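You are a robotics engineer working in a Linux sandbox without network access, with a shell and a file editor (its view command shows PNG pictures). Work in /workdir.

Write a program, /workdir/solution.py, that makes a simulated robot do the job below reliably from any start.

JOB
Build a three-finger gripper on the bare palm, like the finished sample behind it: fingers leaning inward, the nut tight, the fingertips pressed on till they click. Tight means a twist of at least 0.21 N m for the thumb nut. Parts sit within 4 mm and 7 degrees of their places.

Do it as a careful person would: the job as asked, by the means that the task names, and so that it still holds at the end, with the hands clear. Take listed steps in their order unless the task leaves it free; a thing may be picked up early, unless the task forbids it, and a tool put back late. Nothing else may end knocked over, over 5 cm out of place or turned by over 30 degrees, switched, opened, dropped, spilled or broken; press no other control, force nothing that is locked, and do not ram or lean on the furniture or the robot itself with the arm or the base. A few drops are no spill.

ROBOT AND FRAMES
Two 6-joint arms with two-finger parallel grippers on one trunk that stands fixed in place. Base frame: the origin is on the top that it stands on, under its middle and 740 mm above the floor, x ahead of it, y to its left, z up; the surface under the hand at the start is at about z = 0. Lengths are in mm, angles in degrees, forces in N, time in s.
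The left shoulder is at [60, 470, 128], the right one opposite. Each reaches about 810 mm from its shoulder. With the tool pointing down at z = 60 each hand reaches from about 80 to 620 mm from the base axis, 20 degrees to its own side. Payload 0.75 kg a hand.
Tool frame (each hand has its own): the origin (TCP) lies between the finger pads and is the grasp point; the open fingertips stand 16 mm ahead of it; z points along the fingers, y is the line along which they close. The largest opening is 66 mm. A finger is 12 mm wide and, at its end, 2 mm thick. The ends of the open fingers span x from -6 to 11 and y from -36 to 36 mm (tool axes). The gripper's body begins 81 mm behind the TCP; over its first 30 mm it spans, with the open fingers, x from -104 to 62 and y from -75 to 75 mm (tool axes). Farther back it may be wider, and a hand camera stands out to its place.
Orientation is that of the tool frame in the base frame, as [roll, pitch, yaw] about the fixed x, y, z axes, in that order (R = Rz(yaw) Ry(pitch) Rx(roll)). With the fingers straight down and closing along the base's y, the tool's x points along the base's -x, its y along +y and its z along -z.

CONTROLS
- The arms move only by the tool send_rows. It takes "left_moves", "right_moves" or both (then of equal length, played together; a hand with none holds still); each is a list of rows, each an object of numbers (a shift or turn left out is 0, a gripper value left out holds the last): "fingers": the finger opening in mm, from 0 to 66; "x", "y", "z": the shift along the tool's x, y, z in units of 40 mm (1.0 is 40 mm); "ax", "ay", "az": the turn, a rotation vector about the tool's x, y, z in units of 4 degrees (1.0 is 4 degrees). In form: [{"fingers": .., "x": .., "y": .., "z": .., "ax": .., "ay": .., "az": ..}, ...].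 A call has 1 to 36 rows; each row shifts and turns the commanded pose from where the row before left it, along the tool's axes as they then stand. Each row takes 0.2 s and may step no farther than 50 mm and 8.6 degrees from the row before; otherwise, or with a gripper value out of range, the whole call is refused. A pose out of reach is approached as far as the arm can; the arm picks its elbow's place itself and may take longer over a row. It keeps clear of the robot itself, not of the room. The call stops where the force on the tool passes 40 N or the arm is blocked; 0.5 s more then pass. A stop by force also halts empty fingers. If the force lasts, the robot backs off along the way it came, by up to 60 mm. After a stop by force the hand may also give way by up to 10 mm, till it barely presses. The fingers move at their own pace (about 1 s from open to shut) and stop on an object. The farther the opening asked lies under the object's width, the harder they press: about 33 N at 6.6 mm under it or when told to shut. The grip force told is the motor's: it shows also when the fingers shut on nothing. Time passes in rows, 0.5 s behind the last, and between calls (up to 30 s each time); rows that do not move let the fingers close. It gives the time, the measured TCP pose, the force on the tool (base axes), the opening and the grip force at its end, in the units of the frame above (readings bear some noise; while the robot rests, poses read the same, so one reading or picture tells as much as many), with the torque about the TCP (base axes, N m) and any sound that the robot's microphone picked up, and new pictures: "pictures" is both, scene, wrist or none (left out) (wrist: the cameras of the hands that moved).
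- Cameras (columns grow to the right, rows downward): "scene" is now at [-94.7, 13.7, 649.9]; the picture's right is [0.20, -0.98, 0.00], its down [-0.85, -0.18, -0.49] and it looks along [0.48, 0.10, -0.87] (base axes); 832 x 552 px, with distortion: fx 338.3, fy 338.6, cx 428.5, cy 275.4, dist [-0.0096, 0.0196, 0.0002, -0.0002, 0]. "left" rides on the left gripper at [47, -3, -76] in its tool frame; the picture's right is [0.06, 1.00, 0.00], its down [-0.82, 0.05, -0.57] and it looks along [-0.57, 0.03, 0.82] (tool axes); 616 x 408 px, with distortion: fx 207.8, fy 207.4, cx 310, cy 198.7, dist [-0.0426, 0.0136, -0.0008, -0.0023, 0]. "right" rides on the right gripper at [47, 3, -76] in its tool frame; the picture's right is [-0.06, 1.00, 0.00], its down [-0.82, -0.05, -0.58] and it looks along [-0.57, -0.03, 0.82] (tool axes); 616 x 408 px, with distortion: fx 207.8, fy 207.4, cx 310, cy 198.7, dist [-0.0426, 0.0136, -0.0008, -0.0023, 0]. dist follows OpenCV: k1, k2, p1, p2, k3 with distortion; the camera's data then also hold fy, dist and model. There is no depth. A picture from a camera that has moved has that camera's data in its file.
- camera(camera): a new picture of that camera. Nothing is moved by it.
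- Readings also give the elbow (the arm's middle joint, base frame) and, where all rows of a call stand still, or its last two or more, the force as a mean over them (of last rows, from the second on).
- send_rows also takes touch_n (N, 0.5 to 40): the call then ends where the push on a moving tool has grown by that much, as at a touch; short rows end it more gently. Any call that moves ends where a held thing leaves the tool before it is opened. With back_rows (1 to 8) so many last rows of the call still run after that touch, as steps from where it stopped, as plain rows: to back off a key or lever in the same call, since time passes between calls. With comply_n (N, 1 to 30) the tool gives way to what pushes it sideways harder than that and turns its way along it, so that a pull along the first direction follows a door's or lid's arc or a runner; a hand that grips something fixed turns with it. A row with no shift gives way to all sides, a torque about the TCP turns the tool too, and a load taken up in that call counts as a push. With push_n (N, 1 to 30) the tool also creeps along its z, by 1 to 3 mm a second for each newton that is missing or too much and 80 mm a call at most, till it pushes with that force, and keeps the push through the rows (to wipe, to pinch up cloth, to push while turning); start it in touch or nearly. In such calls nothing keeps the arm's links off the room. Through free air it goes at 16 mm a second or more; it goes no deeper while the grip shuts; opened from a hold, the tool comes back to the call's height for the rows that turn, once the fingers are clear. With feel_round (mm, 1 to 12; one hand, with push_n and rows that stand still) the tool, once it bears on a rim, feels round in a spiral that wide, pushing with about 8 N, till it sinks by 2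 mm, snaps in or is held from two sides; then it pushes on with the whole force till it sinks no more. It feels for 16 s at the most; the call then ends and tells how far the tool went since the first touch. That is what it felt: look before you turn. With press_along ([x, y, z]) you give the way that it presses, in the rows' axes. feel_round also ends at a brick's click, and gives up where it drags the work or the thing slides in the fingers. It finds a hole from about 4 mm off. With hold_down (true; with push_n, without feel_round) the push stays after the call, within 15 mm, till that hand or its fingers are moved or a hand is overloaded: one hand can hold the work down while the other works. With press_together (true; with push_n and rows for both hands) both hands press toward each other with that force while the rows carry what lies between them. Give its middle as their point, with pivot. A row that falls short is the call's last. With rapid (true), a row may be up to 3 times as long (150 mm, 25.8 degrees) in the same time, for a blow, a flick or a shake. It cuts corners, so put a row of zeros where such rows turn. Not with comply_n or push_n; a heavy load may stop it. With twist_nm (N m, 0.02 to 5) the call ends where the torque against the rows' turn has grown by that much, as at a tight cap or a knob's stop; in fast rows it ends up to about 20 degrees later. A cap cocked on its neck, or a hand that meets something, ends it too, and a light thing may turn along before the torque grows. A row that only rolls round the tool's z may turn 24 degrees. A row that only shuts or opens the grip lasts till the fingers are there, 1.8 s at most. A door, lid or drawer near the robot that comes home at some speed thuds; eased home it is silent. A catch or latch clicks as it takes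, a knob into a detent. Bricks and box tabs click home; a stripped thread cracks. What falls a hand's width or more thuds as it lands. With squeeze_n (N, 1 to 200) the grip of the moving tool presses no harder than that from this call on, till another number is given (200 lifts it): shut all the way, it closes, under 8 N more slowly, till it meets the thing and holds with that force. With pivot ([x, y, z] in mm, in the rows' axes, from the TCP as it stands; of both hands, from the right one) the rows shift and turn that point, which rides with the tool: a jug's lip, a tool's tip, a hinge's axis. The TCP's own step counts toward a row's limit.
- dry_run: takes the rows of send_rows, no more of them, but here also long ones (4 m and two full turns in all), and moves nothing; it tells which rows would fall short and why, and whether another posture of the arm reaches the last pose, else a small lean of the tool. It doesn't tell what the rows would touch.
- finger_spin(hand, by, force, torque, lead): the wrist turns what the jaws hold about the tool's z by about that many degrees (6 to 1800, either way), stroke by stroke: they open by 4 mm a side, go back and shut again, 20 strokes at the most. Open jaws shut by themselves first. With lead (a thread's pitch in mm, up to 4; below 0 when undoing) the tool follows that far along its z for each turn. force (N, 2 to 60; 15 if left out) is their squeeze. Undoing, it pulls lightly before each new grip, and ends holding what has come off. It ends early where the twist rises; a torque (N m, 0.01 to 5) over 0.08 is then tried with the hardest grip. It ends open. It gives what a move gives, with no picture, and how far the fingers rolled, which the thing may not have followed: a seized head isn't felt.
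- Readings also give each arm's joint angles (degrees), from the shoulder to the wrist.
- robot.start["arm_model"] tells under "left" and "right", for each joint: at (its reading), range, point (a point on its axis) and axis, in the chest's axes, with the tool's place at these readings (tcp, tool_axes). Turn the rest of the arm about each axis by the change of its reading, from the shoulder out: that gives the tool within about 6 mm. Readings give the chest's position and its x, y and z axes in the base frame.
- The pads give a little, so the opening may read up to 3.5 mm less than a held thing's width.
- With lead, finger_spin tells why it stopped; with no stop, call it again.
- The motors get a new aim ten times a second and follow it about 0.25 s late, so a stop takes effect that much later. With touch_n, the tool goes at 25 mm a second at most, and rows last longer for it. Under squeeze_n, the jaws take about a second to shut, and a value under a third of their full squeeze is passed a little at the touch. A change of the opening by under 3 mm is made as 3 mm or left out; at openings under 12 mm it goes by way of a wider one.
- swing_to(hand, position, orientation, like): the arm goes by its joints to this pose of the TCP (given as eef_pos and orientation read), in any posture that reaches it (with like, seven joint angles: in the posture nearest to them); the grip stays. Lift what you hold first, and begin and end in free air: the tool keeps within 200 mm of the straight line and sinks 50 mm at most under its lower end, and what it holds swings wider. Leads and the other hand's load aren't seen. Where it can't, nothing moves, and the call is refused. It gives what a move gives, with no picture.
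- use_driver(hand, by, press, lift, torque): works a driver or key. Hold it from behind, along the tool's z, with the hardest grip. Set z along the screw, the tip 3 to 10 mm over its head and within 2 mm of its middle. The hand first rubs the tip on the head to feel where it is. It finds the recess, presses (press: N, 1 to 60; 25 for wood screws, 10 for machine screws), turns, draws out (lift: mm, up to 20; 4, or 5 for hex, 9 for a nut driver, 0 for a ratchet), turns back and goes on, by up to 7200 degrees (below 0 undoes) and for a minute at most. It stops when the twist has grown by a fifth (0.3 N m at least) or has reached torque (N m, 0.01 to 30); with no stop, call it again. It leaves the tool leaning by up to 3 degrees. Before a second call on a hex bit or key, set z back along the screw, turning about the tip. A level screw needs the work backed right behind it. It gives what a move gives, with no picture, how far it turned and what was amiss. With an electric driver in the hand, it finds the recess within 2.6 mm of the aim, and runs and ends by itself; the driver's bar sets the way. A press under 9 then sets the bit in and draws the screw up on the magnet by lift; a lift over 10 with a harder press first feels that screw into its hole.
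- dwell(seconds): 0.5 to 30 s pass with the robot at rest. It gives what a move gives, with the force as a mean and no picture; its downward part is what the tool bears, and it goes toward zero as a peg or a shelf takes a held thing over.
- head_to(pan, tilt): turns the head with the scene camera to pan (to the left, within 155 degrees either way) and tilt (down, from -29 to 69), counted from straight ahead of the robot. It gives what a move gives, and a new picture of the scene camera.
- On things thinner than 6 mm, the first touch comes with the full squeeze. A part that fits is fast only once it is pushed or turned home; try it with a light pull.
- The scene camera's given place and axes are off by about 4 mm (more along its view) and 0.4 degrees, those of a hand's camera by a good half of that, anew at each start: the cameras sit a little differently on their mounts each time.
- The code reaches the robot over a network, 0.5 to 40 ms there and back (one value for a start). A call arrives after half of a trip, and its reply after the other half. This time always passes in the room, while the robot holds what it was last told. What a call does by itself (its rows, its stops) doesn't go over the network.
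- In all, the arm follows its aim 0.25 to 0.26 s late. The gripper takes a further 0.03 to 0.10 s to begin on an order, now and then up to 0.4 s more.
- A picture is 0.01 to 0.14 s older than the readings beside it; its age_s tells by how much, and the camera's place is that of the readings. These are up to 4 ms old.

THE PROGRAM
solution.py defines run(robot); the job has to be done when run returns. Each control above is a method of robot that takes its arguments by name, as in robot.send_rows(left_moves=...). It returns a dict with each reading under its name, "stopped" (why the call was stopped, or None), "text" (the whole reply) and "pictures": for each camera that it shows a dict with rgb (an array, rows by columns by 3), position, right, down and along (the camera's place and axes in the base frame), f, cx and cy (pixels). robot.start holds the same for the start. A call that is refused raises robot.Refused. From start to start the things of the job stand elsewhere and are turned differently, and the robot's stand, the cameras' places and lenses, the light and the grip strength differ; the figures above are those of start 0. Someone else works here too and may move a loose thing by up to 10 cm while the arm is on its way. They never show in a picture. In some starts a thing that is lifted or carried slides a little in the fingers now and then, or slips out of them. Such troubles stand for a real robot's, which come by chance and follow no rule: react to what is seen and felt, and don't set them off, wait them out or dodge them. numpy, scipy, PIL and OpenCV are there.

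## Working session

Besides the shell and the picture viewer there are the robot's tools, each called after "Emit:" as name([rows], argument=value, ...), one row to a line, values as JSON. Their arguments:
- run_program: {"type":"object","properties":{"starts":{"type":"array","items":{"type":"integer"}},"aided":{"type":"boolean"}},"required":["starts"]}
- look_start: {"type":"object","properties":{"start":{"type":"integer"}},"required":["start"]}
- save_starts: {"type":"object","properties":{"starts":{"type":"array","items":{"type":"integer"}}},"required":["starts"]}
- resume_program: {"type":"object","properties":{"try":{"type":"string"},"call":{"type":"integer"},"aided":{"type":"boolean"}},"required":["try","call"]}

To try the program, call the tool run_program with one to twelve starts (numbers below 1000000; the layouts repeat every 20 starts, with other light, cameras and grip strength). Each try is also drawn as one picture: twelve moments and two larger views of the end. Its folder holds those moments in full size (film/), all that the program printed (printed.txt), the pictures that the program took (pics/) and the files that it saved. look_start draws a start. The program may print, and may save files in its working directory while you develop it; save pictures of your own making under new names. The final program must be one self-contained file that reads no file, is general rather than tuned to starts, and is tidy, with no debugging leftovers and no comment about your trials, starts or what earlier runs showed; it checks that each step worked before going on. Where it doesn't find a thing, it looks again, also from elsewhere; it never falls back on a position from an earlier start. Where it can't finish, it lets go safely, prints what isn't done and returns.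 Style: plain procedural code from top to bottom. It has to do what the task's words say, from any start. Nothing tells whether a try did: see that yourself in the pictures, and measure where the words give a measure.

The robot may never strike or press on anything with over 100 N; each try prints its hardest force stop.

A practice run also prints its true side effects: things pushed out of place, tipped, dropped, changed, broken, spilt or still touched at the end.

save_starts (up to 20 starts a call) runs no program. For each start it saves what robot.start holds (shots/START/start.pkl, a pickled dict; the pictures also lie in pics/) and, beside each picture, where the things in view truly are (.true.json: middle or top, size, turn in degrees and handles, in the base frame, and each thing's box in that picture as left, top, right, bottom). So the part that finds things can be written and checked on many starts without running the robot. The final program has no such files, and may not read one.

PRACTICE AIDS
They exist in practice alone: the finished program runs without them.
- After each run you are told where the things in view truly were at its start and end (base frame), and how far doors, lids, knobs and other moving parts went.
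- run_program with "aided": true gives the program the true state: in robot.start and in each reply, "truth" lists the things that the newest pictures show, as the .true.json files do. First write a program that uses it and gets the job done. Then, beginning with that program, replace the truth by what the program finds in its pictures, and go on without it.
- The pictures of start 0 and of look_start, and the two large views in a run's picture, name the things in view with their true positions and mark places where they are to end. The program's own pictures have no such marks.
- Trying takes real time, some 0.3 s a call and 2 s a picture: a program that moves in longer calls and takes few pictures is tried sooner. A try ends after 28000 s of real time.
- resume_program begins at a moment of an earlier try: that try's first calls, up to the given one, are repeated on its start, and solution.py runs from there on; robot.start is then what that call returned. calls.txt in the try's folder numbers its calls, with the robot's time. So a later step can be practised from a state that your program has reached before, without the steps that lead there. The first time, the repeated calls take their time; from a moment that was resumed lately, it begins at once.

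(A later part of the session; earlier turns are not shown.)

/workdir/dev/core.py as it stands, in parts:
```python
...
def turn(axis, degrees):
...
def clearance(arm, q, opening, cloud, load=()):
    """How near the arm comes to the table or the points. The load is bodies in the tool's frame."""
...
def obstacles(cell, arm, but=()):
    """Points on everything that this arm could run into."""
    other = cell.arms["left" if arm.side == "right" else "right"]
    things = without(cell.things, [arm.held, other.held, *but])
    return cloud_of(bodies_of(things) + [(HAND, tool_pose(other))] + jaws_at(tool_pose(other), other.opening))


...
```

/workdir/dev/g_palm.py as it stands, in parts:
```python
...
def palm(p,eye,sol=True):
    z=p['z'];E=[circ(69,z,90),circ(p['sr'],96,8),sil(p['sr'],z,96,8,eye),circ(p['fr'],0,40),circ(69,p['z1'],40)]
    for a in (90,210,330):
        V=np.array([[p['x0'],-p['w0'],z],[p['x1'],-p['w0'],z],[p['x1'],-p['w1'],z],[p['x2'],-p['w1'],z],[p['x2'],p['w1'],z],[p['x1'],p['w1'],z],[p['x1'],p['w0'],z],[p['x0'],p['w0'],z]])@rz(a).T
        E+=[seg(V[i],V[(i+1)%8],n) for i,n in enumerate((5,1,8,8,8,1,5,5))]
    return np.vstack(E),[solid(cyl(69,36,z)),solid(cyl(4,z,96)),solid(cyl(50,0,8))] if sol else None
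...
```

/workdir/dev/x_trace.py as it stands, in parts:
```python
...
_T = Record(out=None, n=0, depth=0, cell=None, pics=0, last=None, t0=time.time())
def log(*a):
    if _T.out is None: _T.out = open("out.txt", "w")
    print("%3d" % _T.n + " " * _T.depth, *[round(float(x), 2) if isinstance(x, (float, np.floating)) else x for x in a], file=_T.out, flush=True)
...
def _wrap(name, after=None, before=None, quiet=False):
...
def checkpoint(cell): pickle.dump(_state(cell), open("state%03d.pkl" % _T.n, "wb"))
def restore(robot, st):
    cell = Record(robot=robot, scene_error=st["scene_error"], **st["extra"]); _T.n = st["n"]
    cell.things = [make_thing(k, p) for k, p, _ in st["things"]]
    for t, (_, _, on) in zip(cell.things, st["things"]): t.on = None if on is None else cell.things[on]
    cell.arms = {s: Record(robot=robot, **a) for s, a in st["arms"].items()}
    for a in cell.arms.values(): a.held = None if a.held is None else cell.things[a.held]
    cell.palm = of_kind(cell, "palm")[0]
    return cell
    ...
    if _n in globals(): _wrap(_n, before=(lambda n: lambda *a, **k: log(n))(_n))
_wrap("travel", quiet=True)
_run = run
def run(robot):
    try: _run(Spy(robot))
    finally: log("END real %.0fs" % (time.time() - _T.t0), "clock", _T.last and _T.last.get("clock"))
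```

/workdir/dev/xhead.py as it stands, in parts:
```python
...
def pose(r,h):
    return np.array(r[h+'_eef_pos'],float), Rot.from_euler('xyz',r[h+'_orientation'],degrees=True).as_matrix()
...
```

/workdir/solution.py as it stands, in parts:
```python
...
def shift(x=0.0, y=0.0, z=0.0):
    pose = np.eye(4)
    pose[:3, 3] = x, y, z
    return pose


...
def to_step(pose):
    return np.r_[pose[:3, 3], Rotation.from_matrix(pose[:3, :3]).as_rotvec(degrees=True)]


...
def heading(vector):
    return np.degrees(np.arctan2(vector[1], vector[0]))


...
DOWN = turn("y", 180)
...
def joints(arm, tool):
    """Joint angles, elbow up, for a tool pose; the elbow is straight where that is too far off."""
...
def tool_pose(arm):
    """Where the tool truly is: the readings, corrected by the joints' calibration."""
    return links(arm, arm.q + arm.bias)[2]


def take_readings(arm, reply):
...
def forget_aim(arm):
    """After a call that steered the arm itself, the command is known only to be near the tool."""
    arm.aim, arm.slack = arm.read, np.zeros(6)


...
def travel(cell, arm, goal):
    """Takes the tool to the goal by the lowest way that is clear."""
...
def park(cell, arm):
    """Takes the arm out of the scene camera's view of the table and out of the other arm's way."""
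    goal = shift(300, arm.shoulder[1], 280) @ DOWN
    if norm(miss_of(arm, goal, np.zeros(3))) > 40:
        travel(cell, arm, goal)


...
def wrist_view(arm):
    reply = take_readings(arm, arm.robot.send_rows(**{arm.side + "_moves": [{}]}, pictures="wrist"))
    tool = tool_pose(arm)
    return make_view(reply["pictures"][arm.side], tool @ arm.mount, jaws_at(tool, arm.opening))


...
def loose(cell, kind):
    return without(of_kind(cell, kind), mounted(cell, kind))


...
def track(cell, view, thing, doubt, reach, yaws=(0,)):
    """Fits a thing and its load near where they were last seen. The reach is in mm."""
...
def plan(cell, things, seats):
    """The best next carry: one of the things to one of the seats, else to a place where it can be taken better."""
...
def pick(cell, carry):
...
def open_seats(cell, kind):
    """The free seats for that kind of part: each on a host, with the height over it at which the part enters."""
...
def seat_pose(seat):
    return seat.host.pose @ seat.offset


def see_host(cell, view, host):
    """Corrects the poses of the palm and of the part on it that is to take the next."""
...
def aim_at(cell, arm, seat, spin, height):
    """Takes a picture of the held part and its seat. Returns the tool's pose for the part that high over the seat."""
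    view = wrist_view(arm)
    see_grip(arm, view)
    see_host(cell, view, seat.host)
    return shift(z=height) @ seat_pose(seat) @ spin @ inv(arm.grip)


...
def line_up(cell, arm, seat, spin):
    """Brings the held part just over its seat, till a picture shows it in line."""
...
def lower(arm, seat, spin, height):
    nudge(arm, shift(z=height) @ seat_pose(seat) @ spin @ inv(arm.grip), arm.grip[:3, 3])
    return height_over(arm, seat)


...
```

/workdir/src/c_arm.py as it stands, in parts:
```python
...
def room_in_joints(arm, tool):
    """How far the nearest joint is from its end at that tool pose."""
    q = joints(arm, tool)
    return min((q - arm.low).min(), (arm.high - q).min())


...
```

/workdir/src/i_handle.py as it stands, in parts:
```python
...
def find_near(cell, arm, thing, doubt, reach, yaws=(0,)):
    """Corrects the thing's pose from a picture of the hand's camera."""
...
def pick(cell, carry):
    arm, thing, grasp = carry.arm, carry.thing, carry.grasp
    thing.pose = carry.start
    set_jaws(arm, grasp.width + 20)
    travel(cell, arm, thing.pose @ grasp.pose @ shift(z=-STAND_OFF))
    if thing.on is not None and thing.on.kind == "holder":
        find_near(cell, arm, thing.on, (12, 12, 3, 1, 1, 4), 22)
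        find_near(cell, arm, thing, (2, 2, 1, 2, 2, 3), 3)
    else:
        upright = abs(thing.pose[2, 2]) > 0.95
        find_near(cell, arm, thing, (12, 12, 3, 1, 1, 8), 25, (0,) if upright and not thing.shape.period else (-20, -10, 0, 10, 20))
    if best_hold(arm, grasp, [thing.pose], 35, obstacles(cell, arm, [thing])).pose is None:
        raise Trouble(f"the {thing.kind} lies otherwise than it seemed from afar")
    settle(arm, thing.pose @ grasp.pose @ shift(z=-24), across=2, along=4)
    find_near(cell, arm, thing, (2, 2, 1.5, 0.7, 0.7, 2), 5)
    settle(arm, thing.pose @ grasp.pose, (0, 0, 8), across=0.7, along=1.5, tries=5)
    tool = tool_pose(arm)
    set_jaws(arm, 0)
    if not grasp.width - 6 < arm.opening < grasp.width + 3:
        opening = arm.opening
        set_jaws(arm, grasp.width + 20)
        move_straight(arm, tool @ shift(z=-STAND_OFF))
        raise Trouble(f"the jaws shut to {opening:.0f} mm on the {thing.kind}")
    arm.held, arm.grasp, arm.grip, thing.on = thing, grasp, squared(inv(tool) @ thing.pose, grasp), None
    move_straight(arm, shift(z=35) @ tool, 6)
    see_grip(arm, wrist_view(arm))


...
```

Emit:
run_program(starts=[0,4,8])

```text
start 0: the program ran to its end; ended at 319 s after 225 calls; force stops 0; side effects: none; picture: runs/011_start0/film.png
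truly, at the start (base frame, mm): gripper palm middle [280.0, -63.0, 48.0], turned -68.0 degrees; clamp plate middle [207.0, 264.0, 11.0], turned 74.0 degrees; knuckle middle [124.0, 85.0, 19.0], turned -113.0 degrees; gripper finger middle [452.0, -229.0, 55.0], turned -67.0 degrees; knuckle middle [424.0, -93.0, 19.0], turned -142.0 degrees; gripper finger middle [474.0, -280.0, 55.0], turned -67.0 degrees; knuckle middle [437.0, 77.0, 19.0], turned -81.0 degrees; gripper finger middle [496.0, -330.0, 55.0], turned -67.0 degrees; thumb nut middle [348.0, 185.0, 8.0], turned -125.0 degrees; rubber fingertip middle [330.0, -201.0, 14.0], turned -76.0 degrees; rubber fingertip middle [319.0, -298.0, 14.0], turned 113.0 degrees; rubber fingertip middle [190.0, -228.0, 14.0], turned -124.0 degrees; finger holder middle [475.0, -283.0, 12.0], turned -67.0 degrees
truly, at the end (base frame, mm): gripper palm middle [280.0, -64.0, 48.0], turned -68.0 degrees; clamp plate middle [279.0, -64.0, 69.0], turned 124.0 degrees; knuckle middle [249.0, -40.0, 65.0], turned 142.0 degrees; gripper finger middle [452.0, -229.0, 55.0], turned -67.0 degrees; knuckle middle [274.0, -104.0, 65.0], turned -99.0 degrees; gripper finger middle [474.0, -280.0, 55.0], turned -67.0 degrees; knuckle middle [318.0, -49.0, 65.0], turned 22.0 degrees; gripper finger middle [496.0, -330.0, 55.0], turned -67.0 degrees; thumb nut middle [348.0, 185.0, 8.0], turned -125.0 degrees; rubber fingertip middle [330.0, -201.0, 14.0], turned -76.0 degrees; rubber fingertip middle [319.0, -298.0, 14.0], turned 113.0 degrees; rubber fingertip middle [190.0, -228.0, 14.0], turned -124.0 degrees; finger holder middle [475.0, -283.0, 12.0], turned -67.0 degrees; safety goggles middle [640.0, -590.0, 37.0], turned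 -77.0 degrees
the knuckle is 7.4 mm and 6 degrees off its seat

start 4: the program ran to its end; ended at 357 s after 261 calls; force stops 0; side effects: none; picture: runs/011_start4/film.png
truly, at the start (base frame, mm): gripper palm middle [162.0, -58.0, 48.0], turned -171.0 degrees; clamp plate middle [387.0, -45.0, 11.0], turned 26.0 degrees; knuckle middle [298.0, -136.0, 19.0], turned -172.0 degrees; gripper finger middle [363.0, -229.0, 55.0], turned -112.0 degrees; knuckle middle [118.0, 220.0, 19.0], turned 83.0 degrees; gripper finger middle [342.0, -280.0, 55.0], turned -112.0 degrees; knuckle middle [357.0, 229.0, 19.0], turned -2.0 degrees; gripper finger middle [321.0, -331.0, 55.0], turned -112.0 degrees; thumb nut middle [264.0, 116.0, 8.0], turned -85.0 degrees; rubber fingertip middle [32.0, -103.0, 14.0], turned -10.0 degrees; rubber fingertip middle [100.0, -181.0, 14.0], turned -1.0 degrees; rubber fingertip middle [90.0, -241.0, 14.0], turned -127.0 degrees; finger holder middle [341.0, -283.0, 12.0], turned -112.0 degrees
truly, at the end (base frame, mm): gripper palm middle [161.0, -58.0, 48.0], turned -171.0 degrees; clamp plate middle [162.0, -58.0, 69.0], turned 50.0 degrees; knuckle middle [168.0, -98.0, 65.0], turned -81.0 degrees; gripper finger middle [363.0, -229.0, 55.0], turned -112.0 degrees; knuckle middle [124.0, -44.0, 65.0], turned 158.0 degrees; gripper finger middle [342.0, -280.0, 55.0], turned -112.0 degrees; knuckle middle [192.0, -34.0, 65.0], turned 39.0 degrees; gripper finger middle [321.0, -331.0, 55.0], turned -112.0 degrees; thumb nut middle [264.0, 116.0, 8.0], turned -85.0 degrees; rubber fingertip middle [32.0, -103.0, 14.0], turned -10.0 degrees; rubber fingertip middle [100.0, -181.0, 14.0], turned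 -1.0 degrees; rubber fingertip middle [90.0, -241.0, 14.0], turned -127.0 degrees; finger holder middle [341.0, -283.0, 12.0], turned -112.0 degrees; safety goggles middle [540.0, -590.0, 37.0], turned -77.0 degrees
the knuckle is not where it was seen

start 8: the program ran to its end; ended at 246 s after 166 calls; force stops 0; side effects: none; picture: runs/011_start8/film.png
truly, at the start (base frame, mm): gripper palm middle [260.0, 52.0, 48.0], turned 80.0 degrees; clamp plate middle [298.0, 186.0, 11.0], turned -4.0 degrees; knuckle middle [193.0, 181.0, 19.0], turned 75.0 degrees; gripper finger middle [422.0, -73.0, 55.0], turned -87.0 degrees; knuckle middle [237.0, -83.0, 19.0], turned -100.0 degrees; gripper finger middle [424.0, -127.0, 55.0], turned -87.0 degrees; knuckle middle [215.0, 330.0, 19.0], turned -88.0 degrees; gripper finger middle [427.0, -182.0, 55.0], turned -87.0 degrees; thumb nut middle [281.0, 322.0, 8.0], turned -98.0 degrees; rubber fingertip middle [269.0, -161.0, 14.0], turned -110.0 degrees; rubber fingertip middle [323.0, -198.0, 14.0], turned -56.0 degrees; rubber fingertip middle [112.0, -166.0, 14.0], turned -81.0 degrees; finger holder middle [424.0, -131.0, 12.0], turned -87.0 degrees
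truly, at the end (base frame, mm): gripper palm middle [260.0, 52.0, 48.0], turned 80.0 degrees; clamp plate middle [260.0, 53.0, 69.0], turned 1.0 degrees; knuckle middle [286.0, 83.0, 65.0], turned 50.0 degrees; gripper finger middle [422.0, -73.0, 55.0], turned -87.0 degrees; knuckle middle [220.0, 60.0, 65.0], turned 170.0 degrees; gripper finger middle [424.0, -127.0, 55.0], turned -87.0 degrees; knuckle middle [274.0, 15.0, 65.0], turned -70.0 degrees; gripper finger middle [427.0, -182.0, 55.0], turned -87.0 degrees; thumb nut middle [281.0, 322.0, 8.0], turned -98.0 degrees; rubber fingertip middle [269.0, -161.0, 14.0], turned -110.0 degrees; rubber fingertip middle [323.0, -198.0, 14.0], turned -56.0 degrees; rubber fingertip middle [112.0, -166.0, 14.0], turned -81.0 degrees; finger holder middle [424.0, -131.0, 12.0], turned -87.0 degrees; safety goggles middle [590.0, -540.0, 37.0], turned -77.0 degrees
```

```bash
cd /workdir && cut -c1-170 runs/011_start0/out.txt | sed -n '1,2p;22,135p'
```

```text
  3 survey stand 605 121 -11/0; sample* 605 121 -11/0; palm 273 -58 22/0; plate 203 268 -0/0; knuckle 431 74 -83/0; knuckle 116 83 -112/0; knuckle 410 -91 -143/0; nut 342
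  3 calibrate
 26  misfit 2.22 [ 0.57 -0.8   1.14 -2.03  0.39  5.14  0.03 -0.57  0.63  0.43  0.74 -1.25]
 27 plan knuckle right pitch 0 w 24.0 cost 0.3 from [411.52 -97.49  -0.03] to [ 268.51 -111.67   46.64] seat 2.3s real 49s
 27 pick
 30  track knuckle share 0.94 amt 90 cover 0.89 [ 1.47  0.92 -1.66  0.24  0.52  1.5 ]
 32  track knuckle share 0.93 amt 85 cover 0.90 [-0.01  0.38  0.45 -0.26  0.13 -0.38]
 36  grip share 0.99 amt 75 vs plan [-0.53 -0.1  -3.41 -0.05 -0.04  0.31] open 23.0
 36 mount
 37  line_up
 38   grip share 0.87 amt 67 vs plan [-0.19 -0.09 -3.84  0.04 -0.33  0.23] open 23.0
 38   track palm share 0.94 amt 86 cover 0.76 [ 0.41 -0.18  1.04 -0.22 -0.54 -0.33]
 40   nudge [-0.69 -1.23 -1.56] -> [-1.15 -0.67 -0.27 -0.15  0.29 -0.14] F [0.1 0.9 1.7]
 41   nudge [-1.15 -0.67 -0.27] -> [-0.07 -0.22  1.21 -0.05  0.18  0.37] F [0.9 0.2 2. ]
 42   grip share 0.91 amt 69 vs plan [-0.17 -0.07 -3.92 -0.08 -0.27  0.17] open 23.0
 42   track palm share 0.94 amt 110 cover 0.72 [-0.2  -0.35  0.39 -0.09  0.02 -0.34]
 43  nudge [-0.35 -0.25 -7.2 ] -> [ 0.41  1.   -2.72  0.07 -0.05 -0.06] F [ 1.1  1.5 13.7]
 43  lower to 6.5 at 9.22
 44  nudge [ 0.41  1.   -5.72] -> [-0.24 -1.35 -3.65 -0.57  0.36 -0.05] F [ 0.5  1.5 14.4]
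 44  lower to 3.5 at 7.15
 45  nudge [-0.24 -1.35 -9.15] -> [-0.97 -4.22 -5.9  -1.24  0.57 -0.14] F [-0.2  4.9 15. ]
 45  lower to -2 at 3.9
 46  nudge [-0.97 -4.22 -5.9 ] -> [-0.68 -4.57 -5.19 -1.34  0.59 -0.03] F [ 0.5  5.1 20.6]
 46  lower to -2 at 3.19
 47  nudge [-0.68 -4.57 -5.19] -> [-0.58 -4.32 -5.1  -1.24  0.57 -0.03] F [ 2.1  7.9 24.4]
 47  lower to -2 at 3.1
 47  let_go
 50   track palm share 0.98 amt 143 cover 0.73 [-0.02  0.7  -0.52  0.41  0.16  0.51]
 50   track knuckle share 0.71 amt 62 cover 0.89 [ 0.61  0.18  2.06 -6.74  1.54  0.2 ]
 50   TROUBLE in check_seated : the knuckle is 7.4 mm and 6 degrees off its seat
 52 survey stand 607 114 -11/0; sample* 607 114 -11/0; palm 275 -63 22/0; plate 204 262 -0/0; knuckle 432 68 -83/0; knuckle 117 77 -112/0; knuckle 269 -107 -98/6; nut 343
 52 plan knuckle right pitch 0 w 24.0 cost 0.91 from [ 268.91 -107.38   53.49] to [ 268.26 -111.55   47.42] seat 2.0s real 75s
 52 pick
 55  track knuckle share 0.59 amt 47 cover 0.88 [ 0.5  -0.72  1.59 -0.05 -0.52  0.36]
 57  nudge [ 0.55 -2.69 -1.71] -> [ 0.27  0.3   2.97  0.41  0.03 -0.25] F [1.3 1.8 1.3]
 58  track knuckle share 0.71 amt 58 cover 0.89 [-0.45  0.32 -0.78  0.02  0.17 -0.49]
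 60  nudge [1.28 2.08 1.14] -> [ 0.31  2.22  1.95  0.51 -0.11  0.61] F [-0.3 -2.1  0.6]
 61  nudge [0.31 2.22 1.95] -> [ 0.29  1.29  2.06  0.3  -0.08 -0.08] F [-2.5 -3.4 -0.8]
 62  nudge [0.29 1.29 2.06] -> [-0.83 -0.44  0.07  0.12  0.05 -0.1 ] F [-1.  -2.7 -0.8]
 63  nudge [-0.83 -0.44  0.07] -> [-0.73 -0.64 -0.03  0.12  0.05 -0.1 ] F [-1.2 -1.2  0.8]
 64  nudge [-0.73 -0.64 -0.03] -> [ 0.7   0.   -0.06  0.39 -0.19  0.22] F [-1.  -2.1 -0.9]
 67  grip share 0.60 amt 49 vs plan [-0.14  0.43  0.56  0.29 -0.97 -0.54] open 23.0
 67 mount
 68  line_up
 69   grip share 0.83 amt 74 vs plan [-1.65  0.42  1.32  0.85 10.67 -0.9 ] open 23.0
 69   track palm share 0.96 amt 90 cover 0.78 [ 0.24 -0.35 -0.11 -0.34 -0.21 -0.33]
 71   nudge [-0.23  0.53  1.93] -> [ 0.66 -0.73  0.31 -0.39 -0.2   0.03] F [ 2.9  3.7 -0.7]
 72   nudge [ 0.66 -0.73  0.31] -> [-0.78  0.56  0.62 -0.12  0.15  0.1 ] F [ 1.9  1.  -2.5]
 73   nudge [-0.78  0.56  0.62] -> [-0.2   0.81  0.41 -0.05  0.04 -0.22] F [ 0.2  1.2 -1.5]
 74   nudge [-0.2   0.81  0.41] -> [ 0.37  1.26  0.2   0.03 -0.08 -0.24] F [ 0.  -0.2 -3. ]
 75   nudge [0.37 1.26 0.2 ] -> [ 1.06 -0.4  -1.17 -0.23  0.08  0.28] F [ 0.4  0.9 -1.5]
 76   nudge [ 1.06 -0.4  -1.17] -> [ 0.48 -1.33 -0.04 -0.59  0.34  0.13] F [ 2.3  2.3 -0.1]
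 77   nudge [ 0.48 -1.33 -0.04] -> [ 0.21  0.09  0.15 -0.4   0.3  -0.17] F [ 1.5  1.9 -0.9]
 78   grip share 0.80 amt 65 vs plan [-1.71  0.29  1.13  0.88 10.92 -0.66] open 23.0
 78   track palm share 0.92 amt 98 cover 0.69 [ 0.1  -0.61  0.38 -0.1  -0.36 -0.11]
 79  nudge [-0.18 -0.17 -8.63] -> [-0.33 -0.41 -4.11 -0.49  0.25  0.01] F [1.8 1.  1.5]
 79  lower to 6.5 at 10.61
 80  nudge [-0.33 -0.41 -7.11] -> [ 0.3  -0.95 -1.24 -0.27  0.31 -0.16] F [0.6 3.1 2. ]
 80  lower to 3.5 at 4.74
 81  nudge [ 0.3  -0.95 -6.74] -> [-0.01 -0.72 -1.01  0.1   0.15 -0.48] F [1.8 4.  4. ]
 81  lower to -2 at -0.99
 81  let_go
 84   track palm share 0.96 amt 152 cover 0.75 [-0.12  0.12 -0.39  0.17  0.48  0.34]
 84   track knuckle share 0.91 amt 72 cover 0.83 [-0.25 -1.61 -0.4  -0.92  1.26 -0.55]
 84  SEATED knuckle [ 0.93 -0.67 -0.9  -0.43 -1.27 -0.41]
 84 plan knuckle right pitch 0 w 24.2 cost 0.96 from [117.13  77.14  -0.04] to [236.54 -34.37  47.34] seat 1.7s real 99s
 84 pick
 87  track knuckle share 0.94 amt 98 cover 0.72 [-2.9   0.66  2.22 -0.36 -0.18  0.95]
 89  track knuckle share 0.75 amt 81 cover 0.62 [-0.27  0.22 -0.29  0.33 -0.56 -0.65]
 91  nudge [0.99 0.93 4.98] -> [0.74 2.61 4.36 0.84 0.01 0.08] F [-0.1 -7.2 -0.7]
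 92  nudge [0.74 2.61 4.36] -> [0.44 1.07 0.68 0.52 0.03 0.07] F [-1.2 -5.6  0.6]
 93  nudge [0.44 1.07 0.68] -> [-0.06 -1.19 -1.81  0.21  0.06  0.06] F [-1.1 -3.3  0. ]
 94  nudge [-0.06 -1.19 -1.81] -> [-0.17 -2.34 -1.09 -0.11  0.09  0.06] F [-0.1  2.2  0.9]
 95  nudge [-0.17 -2.34 -1.09] -> [-0.06 -1.42  0.31 -0.02  0.05  0.07] F [-0.2  1.6  1.5]
 98  grip share 0.72 amt 65 vs plan [ 0.6  -0.05 -1.08  0.46 -0.08 -0.14] open 23.4
 98 mount
 99  line_up
100   grip share 0.92 amt 84 vs plan [ 0.71 -0.08 -0.96  0.35 -0.56  0.32] open 23.4
100   track palm share 0.80 amt 184 cover 0.73 [0.06 0.43 0.23 0.57 0.36 0.43]
102   nudge [ 0.28 -1.16 -1.11] -> [-0.35  0.13  2.19  0.   -0.01 -0.32] F [0.6 1.9 1.1]
103   nudge [-0.35  0.13  2.19] -> [ 0.17  1.76  2.24  0.38 -0.18 -0.22] F [-1.  -3.1 -1. ]
104   nudge [0.17 1.76 2.24] -> [ 0.29  1.54  1.64  0.38 -0.18  0.28] F [-1.4 -4.3 -2. ]
105   nudge [0.29 1.54 1.64] -> [-0.25  0.29 -1.15  0.31 -0.12  0.27] F [-2.1 -4.2 -1. ]
106   nudge [-0.25  0.29 -1.15] -> [-0.39 -0.25 -0.84  0.23 -0.05  0.17] F [-0.3  0.1  0.5]
107   nudge [-0.39 -0.25 -0.84] -> [-0.53 -1.38 -0.72  0.01 -0.01 -0.02] F [-0.3 -0.2  1.3]
108   nudge [-0.53 -1.38 -0.72] -> [-0.29 -1.34  0.1   0.05  0.21 -0.12] F [1.5 1.1 0.6]
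109   nudge [-0.29 -1.34  0.1 ] -> [ 0.29 -0.34  1.07  0.21  0.09 -0.12] F [0.9 1.3 1.1]
110   grip share 0.91 amt 83 vs plan [ 0.8  -0.08 -1.11  0.34 -0.64  0.3 ] open 23.4
110   track palm share 0.70 amt 143 cover 0.69 [-0.44 -0.    0.65  0.18  0.52  0.34]
111   nudge [0.68 0.15 1.43] -> [ 1.34  1.16  1.29  0.46 -0.13 -0.21] F [-1.6 -3.1 -1.5]
112   nudge [1.34 1.16 1.29] -> [ 0.56  0.57  0.17  0.22 -0.59  0.09] F [-2.3 -4.4 -0.9]
113   nudge [0.56 0.57 0.17] -> [-0.97  1.18 -0.01  0.4  -0.21  0.09] F [-1.2 -4.5 -0.9]
114   nudge [-0.97  1.18 -0.01] -> [-1.44 -0.5  -1.77  0.1  -0.1   0.09] F [-2.5 -5.6 -1.2]
115   nudge [-1.44 -0.5  -1.77] -> [-0.19 -1.54 -1.86  0.02 -0.04  0.19] F [-0.6 -0.6  0.9]
116   nudge [-0.19 -1.54 -1.86] -> [-0.48 -0.74  0.75  0.01  0.1   0.09] F [0.2 1.4 0.5]
117   nudge [-0.48 -0.74  0.75] -> [-0.6  -0.45  0.94  0.15  0.12 -0.01] F [ 0.5 -1.   0.8]
118   nudge [-0.6  -0.45  0.94] -> [-0.27 -0.3   0.63  0.22  0.05 -0.11] F [-0.6 -1.3 -0.2]
119   grip share 0.94 amt 86 vs plan [ 0.77 -0.07 -1.08  0.38 -0.57  0.28] open 23.4
119   track palm share 0.68 amt 139 cover 0.69 [-0.34  0.38  0.64  0.15  0.4   0.33]
120  nudge [-0.2  -0.01 -7.84] -> [-0.02  0.07 -2.1   0.12  0.07  0.07] F [2.1 3.6 2. ]
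120  lower to 6.5 at 8.6
121  nudge [-0.02  0.07 -5.1 ] -> [ 0.15  0.14 -1.48 -0.1   0.11  0.08] F [2.3 2.7 2.8]
121  lower to 3.5 at 4.98
122  nudge [ 0.15  0.14 -6.98] -> [-0.42  0.16 -0.76 -0.39  0.22  0.19] F [0.9 2.6 7.9]
122  lower to -2 at -1.24
122  let_go
125   track palm share 0.71 amt 163 cover 0.71 [ 0.06 -0.3   0.16  0.07  0.22  0.29]
125   track knuckle share 0.98 amt 72 cover 0.86 [ 0.27 -0.31 -0.11 -0.98 -0.05 -0.07]
125  SEATED knuckle [-0.41 -0.1  -0.72  0.12  0.25 -0.14]
125 plan knuckle right pitch -45 w 24.2 cost 10.87 from [432.41  67.97  -0.01] to [320.36 -45.74  47.62] seat 0.4s real 130s
125 pick
128  track knuckle share 1.00 amt 109 cover 0.89 [ 1.93  2.86 -0.39  0.54  0.46  2.36]
130  track knuckle share 0.95 amt 99 cover 0.90 [-0.66  0.33 -0.33  0.33  0.37 -0.22]
132  nudge [0.4  1.01 0.74] -> [ 0.01 -0.85 -0.34  0.07 -0.2   0.06] F [-3.3 -6.5  1.1]
133  nudge [ 0.01 -0.85 -0.34] -> [-0.09 -1.06 -0.44 -0.01 -0.21 -0.01] F [-2.5 -4.7  1.3]
134  nudge [-0.09 -1.06 -0.44] -> [-0.75 -0.22  0.91 -0.04  0.1   0.3 ] F [1.  3.2 0.8]
```

```bash
cd /workdir && for s in 0 4 8; do echo == $s; grep -v "nudge\|track\|misfit\|line_up\|let_go\| pick$\| mount$" runs/011_start$s/out.txt | cut -c1-130 | tail -n +3 | awk '/lower to/{printf "%s@%s ", $4,$6; next} /grip/{last=$0; next} /SEATED/{print ""; print last} {print}' ; grep -c nudge runs/011_start$s/out.txt; done; head -c 1500 runs/011_start0/calls.txt
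```

```text
== 0
 27 plan knuckle right pitch 0 w 24.0 cost 0.3 from [411.52 -97.49  -0.03] to [ 268.51 -111.67   46.64] seat 2.3s real 49s
6.5@9.22 3.5@7.15 -2@3.9 -2@3.19 -2@3.1  50   TROUBLE in check_seated : the knuckle is 7.4 mm and 6 degrees off its seat
 52 survey stand 607 114 -11/0; sample* 607 114 -11/0; palm 275 -63 22/0; plate 204 262 -0/0; knuckle 432 68 -83/0; knuckle 117 77
 52 plan knuckle right pitch 0 w 24.0 cost 0.91 from [ 268.91 -107.38   53.49] to [ 268.26 -111.55   47.42] seat 2.0s real 75s
6.5@10.61 3.5@4.74 -2@-0.99 
 78   grip share 0.80 amt 65 vs plan [-1.71  0.29  1.13  0.88 10.92 -0.66] open 23.0
 84  SEATED knuckle [ 0.93 -0.67 -0.9  -0.43 -1.27 -0.41]
 84 plan knuckle right pitch 0 w 24.2 cost 0.96 from [117.13  77.14  -0.04] to [236.54 -34.37  47.34] seat 1.7s real 99s
6.5@8.6 3.5@4.98 -2@-1.24 
119   grip share 0.94 amt 86 vs plan [ 0.77 -0.07 -1.08  0.38 -0.57  0.28] open 23.4
125  SEATED knuckle [-0.41 -0.1  -0.72  0.12  0.25 -0.14]
125 plan knuckle right pitch -45 w 24.2 cost 10.87 from [432.41  67.97  -0.01] to [320.36 -45.74  47.62] seat 0.4s real 130s
6.5@9.6 3.5@9.08 6.5@11.0 3.5@4.79 -2@-0.89 
185   grip share 0.94 amt 69 vs plan [ 0.28 -0.32 -1.4  -0.47 -1.05 -0.43] open 23.4
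191  SEATED knuckle [ 0.96 -0.81 -0.73 -1.73 -0.55 -0.04]
191 plan plate left pitch 15 w 23.8 cost 2.75 from [203.74 262.42  -0.05] to [272.91 -64.3   58.81] seat 1.2s real 182s
32.5@33.8 29.5@31.2 19.2@24.76 12.76@12.73 -2@0.47 
217   grip share 0.69 amt 65 vs plan [-0.11  0.06 -1.36 -0.15  0.42  0.04] open 22.2
225  SEATED plate [-0.47  0.71  1.15  0.52  0.59 90.51]
225 END real 214s clock 318.9
107
== 4
 25 plan knuckle right pitch 0 w 24.2 cost 0.42 from [ 286.54 -134.17   -0.02] to [113.69 -38.62  46.93] seat 1.9s real 52s
 30  TROUBLE in pick : the knuckle is not where it was seen
 32 survey stand 511 111 -9/0; sample* 511 111 -9/0; palm 159 -56 39/0; plate 383 -43 -0/0; knuckle 117 225 83/0; knuckle 359 226 
 32 plan knuckle right pitch 0 w 24.0 cost 0.47 from [ 367.9  -113.35   -0.09] to [ 166.26 -104.14   46.61] seat 2.0s real 65s
6.5@6.36 3.5@3.26 -2@-2.54 
 46   grip share 0.84 amt 62 vs plan [-0.49 -0.01  2.58  0.32  1.69 -0.08] open 22.9
 52  SEATED knuckle [ 1.05  0.48 -0.98  0.93 -1.73 -1.28]
 52 plan knuckle right pitch -45 w 24.0 cost 11.27 from [117.1  224.92  -0.03] to [114.01 -38.43  47.1 ] seat 1.6s real 86s
6.5@8.71 3.5@6.15 -2@1.69 -2@1.49 -2@1.38 
 94   grip share 0.62 amt 56 vs plan [-5.26 -0.26  1.84 -0.81  9.97 -0.06] open 23.2
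109  SEATED knuckle [-0.25 -0.07  0.59 -0.13  2.36 -2.5 ]
109 plan knuckle left pitch 0 w 24.2 cost 6.43 from [359.38 225.84  -0.02] to [128.05 100.     0.  ] RELAY 1.3s real 129s
129 put_down
136 plan knuckle left pitch 0 w 24.2 cost 0.31 from [127.04 101.04   0.  ] to [195.89 -26.3   48.72] seat 0.9s real 152s
6.5@9.16 3.5@6.66 -2@-0.01 
161   grip share 0.95 amt 95 vs plan [-0.91  0.1  -2.81  0.5  -0.1  -0.04] open 23.6
167  SEATED knuckle [-1.29 -1.22 -0.9  -0.49  1.1  -0.83]
167 plan plate left pitch 15 w 23.8 cost 2.25 from [382.57 -43.22  -0.03] to [159.01 -57.1   59.05] seat 2.3s real 182s
32.5@38.04 29.5@34.04 32.5@38.74 29.5@38.81 32.5@34.0 29.5@26.51 14.51@13.76 -2@1.34 -2@1.02 -2@0.92 
244   grip share 0.76 amt 72 vs plan [-1.01 -0.09 -0.75 -1.59 -0.12  0.42] open 22.9
261  SEATED plate [  0.55   0.53   0.62  -1.03   0.7  104.95]
261 END real 249s clock 356.8
140
== 8
 27 plan knuckle left pitch 0 w 24.0 cost 0.34 from [210.39 323.82  -0.02] to [271.11   7.69  46.6 ] seat 2.3s real 49s
6.5@12.02 3.5@10.8 6.5@7.49 3.5@4.46 -2@-1.58 
 57   grip share 0.92 amt 87 vs plan [ 0.66  0.03 -2.47  0.26 -0.63  0.32] open 23.2
 63  SEATED knuckle [ 0.13  0.38 -1.79 -0.19  0.49  0.36]
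 63 plan knuckle left pitch 0 w 24.2 cost 0.52 from [190.82 190.37  -0.03] to [285.91  90.54  48.19] seat 1.8s real 80s
6.5@7.43 3.5@4.71 -2@-1.22 
 85   grip share 0.95 amt 86 vs plan [ 0.68  0.08 -1.14  0.36 -0.46 -0.21] open 23.3
 91  SEATED knuckle [ 0.27 -0.65 -1.68 -0.1  -0.4   0.16]
 91 plan knuckle left pitch -15 w 24.2 cost 3.25 from [230.85 -90.07  -0.01] to [206.86  61.47  47.09] seat 1.1s real 104s
6.5@8.39 3.5@3.8 -2@-0.67 
130   grip share 0.87 amt 88 vs plan [-0.28  0.08 -1.26  0.06 -0.32  0.17] open 23.3
139  SEATED knuckle [ 0.44 -0.57 -0.98 -1.68 -0.13 -0.2 ]
139 plan plate left pitch 0 w 23.8 cost 0.28 from [292.94 187.4   -0.03] to [255.04  53.72  58.87] seat 1.7s real 144s
32.5@33.63 29.5@30.2 18.2@14.92 2.92@1.6 -2@0.79 
158   grip share 0.86 amt 83 vs plan [-0.18  0.   -2.26 -0.18  0.23 -0.  ] open 22.6
166  SEATED plate [  0.03  -0.16   0.05  -0.31  -1.17 -89.88]
166 END real 166s clock 245.9
70
1 4.2 s send_rows
2 6.3 s send_rows
3 7.5 s head_to
4 12.2 s send_rows
5 18.1 s send_rows
6 18.8 s send_rows
7 22.9 s send_rows
8 23.6 s send_rows
9 29.2 s send_rows
10 30.0 s send_rows
11 33.0 s send_rows
12 33.7 s send_rows
13 39.0 s send_rows
14 39.7 s send_rows
15 45.5 s send_rows
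16 46.2 s send_rows
17 50.5 s send_rows
18 51.3 s send_rows
19 55.5 s send_rows
20 56.2 s send_rows
21 62.6 s send_rows
22 63.3 s send_rows
23 66.8 s send_rows
24 67.5 s send_rows
25 73.2 s send_rows
26 73.9 s send_rows
27 81.2 s send_rows
28 84.6 s send_rows
29 89.0 s send_rows
30 89.7 s send_rows
31 90.9 s send_rows
32 91.6 s send_rows
33 92.7 s send_rows
34 93.8 s send_rows
35 95.9 s send_rows
36 96.6 s send_rows
37 100.3 s send_rows
38 101.1 s send_rows
39 102.2 s send_rows
40 102.9 s send_rows
41 103.6 s send_rows
42 104.3 s send_rows
43 105.3 s send_rows
44 106.0 s send_rows
45 106.9 s send_rows
46 107.7 s send_rows
47 108.4 s send_rows
48 109.3 s send_rows
49 111.0 s send_rows
50 111.7 s send_rows
51 117.5 s send_rows
52 118.5 s head_to
53 122.0 s send_rows
54 126.2 s send_rows
55 126.9 s send_rows
56 128.4 s send_rows
57 129.1 s send_rows
58 129.9 s send_rows
59 130.9 s send_rows
60 131.6 s send_rows
61 132.3 s send_rows
62 133.1 s send_rows
63 133.8 s send_rows
64 134.5 s send_rows
65 135.6 s send_rows
66 137.3 s send_rows
67 138.1 s send_rows
68 139.9 s send_rows
69 140.7 s send_rows
70 141.8 s send_rows
71 142.6 s send_rows
72 143.3 s send_rows
73 144.0 s send_rows
74 144.7 s send_row
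```

```bash
cd /workdir/runs/011_start0 && python3 ../../dev/mont.py f032* f036* f042* f050* f067* f069* f119* -o /tmp/a.png -c 4 -s 0.8; ls f1[7-9]* f2*
```

```text
f170_051_grip.jpg
f170_052_palm.jpg
f179_053_grip.jpg
f179_054_palm.jpg
f185_055_grip.jpg
f185_056_palm.jpg
f191_057_palm.jpg
f191_058_knuckle.jpg
f195_059_plate.jpg
f197_060_plate.jpg
f201_061_grip.jpg
f203_062_grip.jpg
f203_063_palm.jpg
f213_064_grip.jpg
f213_065_palm.jpg
f217_066_grip.jpg
f217_067_palm.jpg
f225_068_palm.jpg
f225_069_plate.jpg
```

View /tmp/a.png

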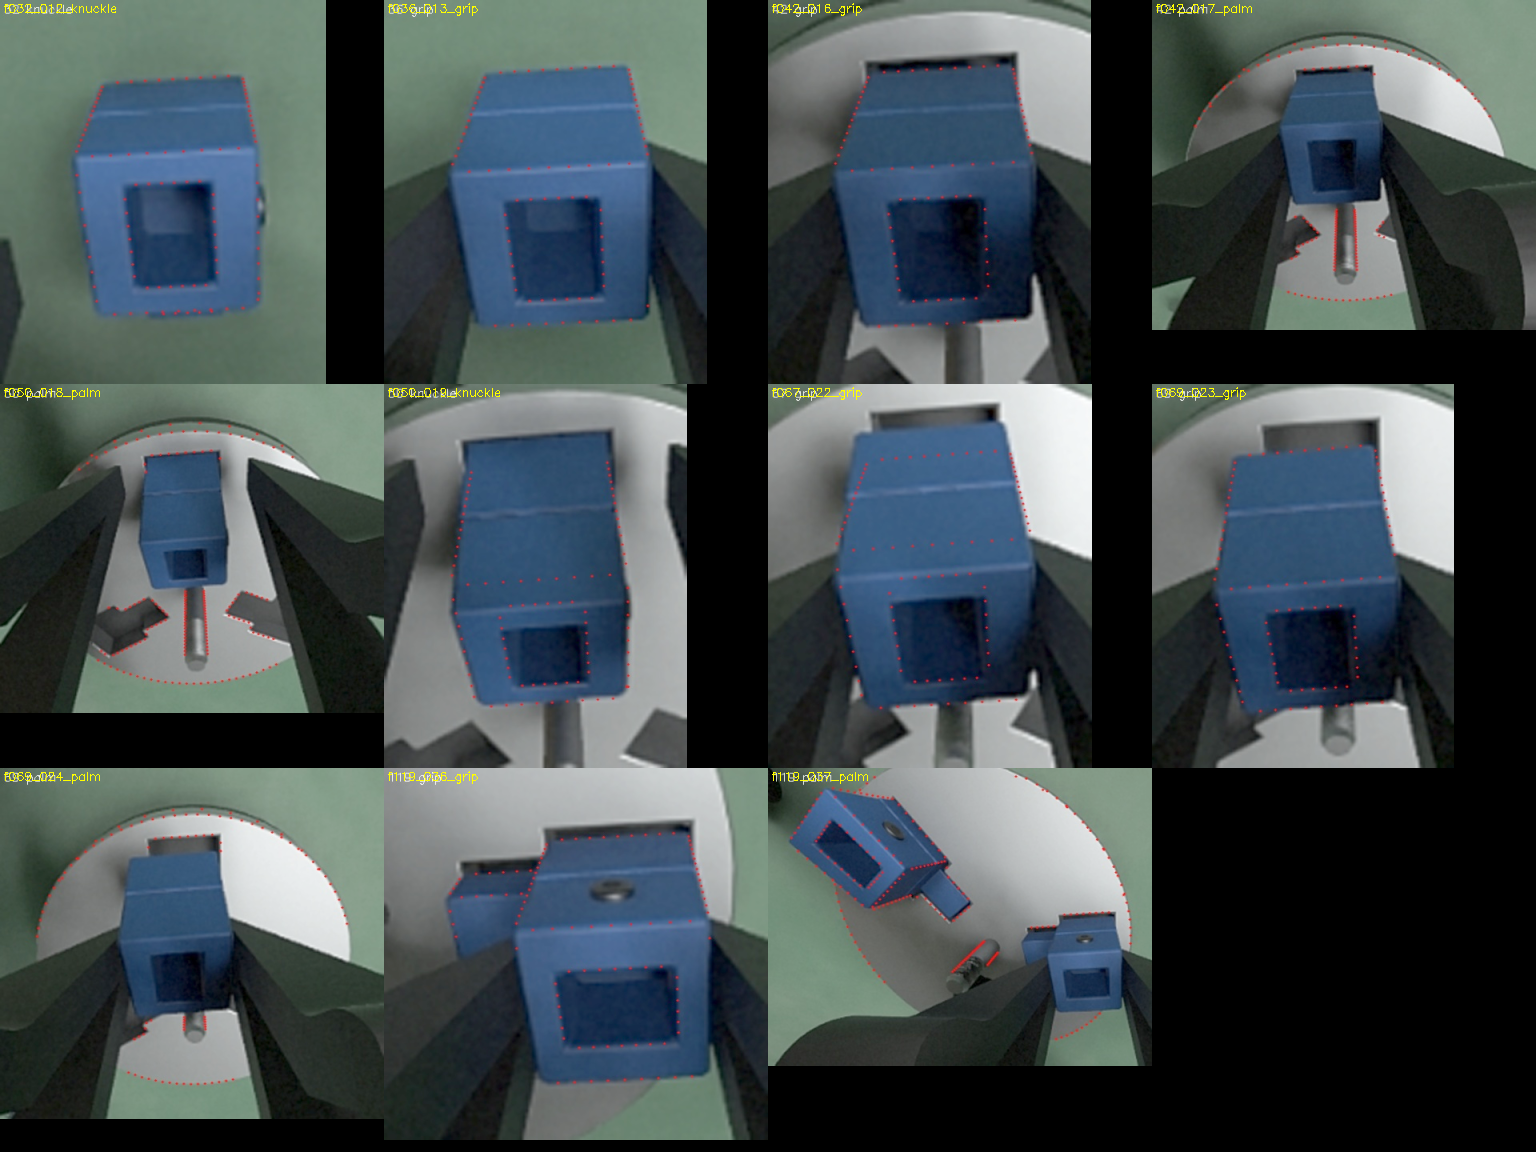

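```bash
cd /workdir && cat > dev/mk.sh <<'EOF'
#!/bin/bash
# usage: [STATE=runs/x/stateN.pkl] mk.sh files...  (core sources + experiment -> solution.py)
cd /workdir; cat src/[a-y]_*.py "$@" > solution.py
if [ -n "$STATE" ]; then echo "import base64; _STATE = pickle.loads(base64.b64decode('$(base64 -w0 $STATE)'))" >> solution.py; fi
python3 -m py_compile solution.py && wc -l solution.py
EOF
python3 - <<'EOF'
p='/workdir/dev/x_trace.py'; s=open(p).read()
s=s.replace('''_wrap("travel", quiet=True)
''','''_wrap("travel", quiet=True)
_SENDS = []
def _sd(r, pre, arm, aims, **o):
    _SENDS.append(dict(n=_T.n, side=arm.side, q0=pre[0], a0=pre[1], aims=[joints(arm, a) for a in aims], q1=arm.q, F=arm.force, M=np.array(r[arm.side + "_moment"]),
                       ja=r[arm.side + "_joint angles"], clock=r["clock"], held=arm.held and arm.held.kind, o=o))
_wrap("send", _sd, lambda arm, aims, **o: (arm.q, joints(arm, arm.aim)), quiet=True)
''')
s=s.replace('''    finally: log("END''','''    finally: pickle.dump(_SENDS, open("sends.pkl", "wb")); log("END''')
open(p,'w').write(s)
EOF
cat > dev/x_nut.py <<'EOF'


def run(robot):
    cell = restore(robot, _STATE)
    carry = plan(cell, loose(cell, "nut"), open_seats(cell, "nut"))
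    for arm in cell.arms.values():
        if arm is not carry.arm: park(cell, arm)
    pick(cell, carry)
    arm, seat = carry.arm, carry.seat
    spin = inv(seat_pose(seat)) @ carry.end
    travel(cell, arm, shift(z=seat.entry + 25) @ carry.end @ inv(arm.grip))
    line_up(cell, arm, seat, spin)
    for h in (-1, -3, -5): 
        lower(arm, seat, spin, seat.entry + h)
        if arm.force[2] > 7: break
    aim_at(cell, arm, seat, spin, 0)
    checkpoint(cell)
    nut = arm.held
    for i in range(7):
        r = take_readings(arm, robot.finger_spin(hand=arm.side, by=360, force=15, torque=0.25, lead=2.0))
        log(r["text"])
        log("tool", (tool_pose(arm) - seat_pose(seat))[:3, 3], to_step(tool_pose(arm) @ inv(DOWN))[3:], arm.q)
        forget_aim(arm); arm.held = None
        view = wrist_view(arm)
        see_host(cell, view, cell.palm)
        nut.pose = seat_pose(seat) @ shift(z=(tool_pose(arm) @ arm.grip - seat_pose(seat))[2, 3])
        fit = track(cell, view, nut, (2, 2, 4, 2, 2, 1), 8); nut.pose = fit.pose
        log("nut", to_step(inv(seat_pose(seat)) @ nut.pose), "palm", cell.palm.pose[:3, 3], heading(cell.palm.pose[:2, 0]))
        checkpoint(cell)
EOF
STATE=runs/011_start8/state166.pkl dev/mk.sh dev/x_nut.py dev/x_trace.py
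```

```text
1383 solution.py
```

Emit:
resume_program(try="011_start8", call=166)

```text
start 8: the program crashed; ended at 254 s after 3 calls; force stops 0; side effects: none; picture: runs/012_start8/film.png
truly, at the start (base frame, mm): gripper palm middle [260.0, 52.0, 48.0], turned 80.0 degrees; clamp plate middle [298.0, 186.0, 11.0], turned -4.0 degrees; knuckle middle [193.0, 181.0, 19.0], turned 75.0 degrees; gripper finger middle [422.0, -73.0, 55.0], turned -87.0 degrees; knuckle middle [237.0, -83.0, 19.0], turned -100.0 degrees; gripper finger middle [424.0, -127.0, 55.0], turned -87.0 degrees; knuckle middle [215.0, 330.0, 19.0], turned -88.0 degrees; gripper finger middle [427.0, -182.0, 55.0], turned -87.0 degrees; thumb nut middle [281.0, 322.0, 8.0], turned -98.0 degrees; rubber fingertip middle [269.0, -161.0, 14.0], turned -110.0 degrees; rubber fingertip middle [323.0, -198.0, 14.0], turned -56.0 degrees; rubber fingertip middle [112.0, -166.0, 14.0], turned -81.0 degrees; finger holder middle [424.0, -131.0, 12.0], turned -87.0 degrees
truly, at the end (base frame, mm): gripper palm middle [260.0, 52.0, 48.0], turned 80.0 degrees; clamp plate middle [260.0, 53.0, 69.0], turned 1.0 degrees; knuckle middle [286.0, 83.0, 65.0], turned 50.0 degrees; gripper finger middle [422.0, -73.0, 55.0], turned -87.0 degrees; knuckle middle [220.0, 60.0, 65.0], turned 170.0 degrees; gripper finger middle [424.0, -127.0, 55.0], turned -87.0 degrees; knuckle middle [274.0, 15.0, 65.0], turned -70.0 degrees; gripper finger middle [427.0, -182.0, 55.0], turned -87.0 degrees; thumb nut middle [281.0, 322.0, 8.0], turned -98.0 degrees; rubber fingertip middle [269.0, -161.0, 14.0], turned -110.0 degrees; rubber fingertip middle [323.0, -198.0, 14.0],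 turned -56.0 degrees; rubber fingertip middle [112.0, -166.0, 14.0], turned -81.0 degrees; safety goggles middle [590.0, -540.0, 37.0], turned -77.0 degrees; calculator middle [590.0, 540.0, 10.0], turned -91.0 degrees
Traceback (most recent call last):
  File "solution.py", line 1381, in run
    try: _run(Spy(robot))
         ~~~~^^^^^^^^^^^^
  File "solution.py", line 1264, in run
    pick(cell, carry)
    ~~~~^^^^^^^^^^^^^
  File "solution.py", line 1325, in g
    r = f(*a, **k)
  File "solution.py", line 1103, in pick
    raise Trouble(f"the {thing.kind} lies otherwise than it seemed from afar")
<run_path>.Trouble: the nut lies otherwise than it seemed from afar
```

```bash
cd /workdir && cat runs/012_start8/out.txt; cp runs/012_start8/f*nut.jpg /tmp/a.jpg
```

```text
166 plan nut left pitch 0 w 29.6 cost 1.21 from [275.8  323.52  -0.01] to [254.65  54.    81.21] seat 1.2s real 150s
166 pick
169  track nut share 0.96 amt 74 cover 0.88 [ 1.17 -0.86 -4.33  0.12  0.59  0.01]
169  TROUBLE in pick : the nut lies otherwise than it seemed from afar
169 END real 156s clock 253.5
```

View /tmp/a.jpg

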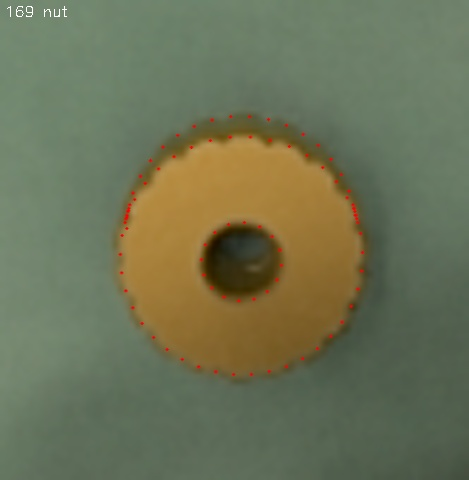

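```bash
cd /workdir && python3 - <<'EOF'
p='/workdir/src/i_handle.py'; s=open(p).read()
s=s.replace("find_near(cell, arm, thing, (12, 12, 3, 1, 1, 8), 25,","find_near(cell, arm, thing, (12, 12, 0.2, 0.7, 0.7, 8), 25,")
s=s.replace("find_near(cell, arm, thing, (2, 2, 1.5, 0.7, 0.7, 2), 5)","find_near(cell, arm, thing, (2, 2, 0.3, 0.7, 0.7, 2), 5)")
open(p,'w').write(s)
p='/workdir/dev/x_nut.py'; s=open(p).read()
s=s.replace('''    pick(cell, carry)
''','''    arm = carry.arm; shots = []
    for yaw, tilt, back in ((0, 0, 20), (90, 0, 20), (180, 0, 20), (-90, 0, 20), (0, 25, 20), (180, 25, 20), (0, -20, 15)):
        goal = carry.start @ turn("z", yaw) @ shift(z=15) @ turn("y", -tilt) @ DOWN @ shift(z=-back)
        if room_in_joints(arm, goal) < 5 or clearance(arm, joints(arm, goal), 66, obstacles(cell, arm)) < 8: continue
        travel(cell, arm, goal)
        r = take_readings(arm, robot.send_rows(left_moves=[{}], pictures="wrist"))
        shots.append(("nut", r["pictures"]["left"], tool_pose(arm), arm.mount, arm.opening))
    pickle.dump((shots, [(t.kind, t.pose) for t in cell.things]), open("log.pkl", "wb"))
    pick(cell, carry)
''')
open(p,'w').write(s)
EOF
STATE=runs/011_start8/state166.pkl dev/mk.sh dev/x_nut.py dev/x_trace.py
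```

```text
1391 solution.py
```

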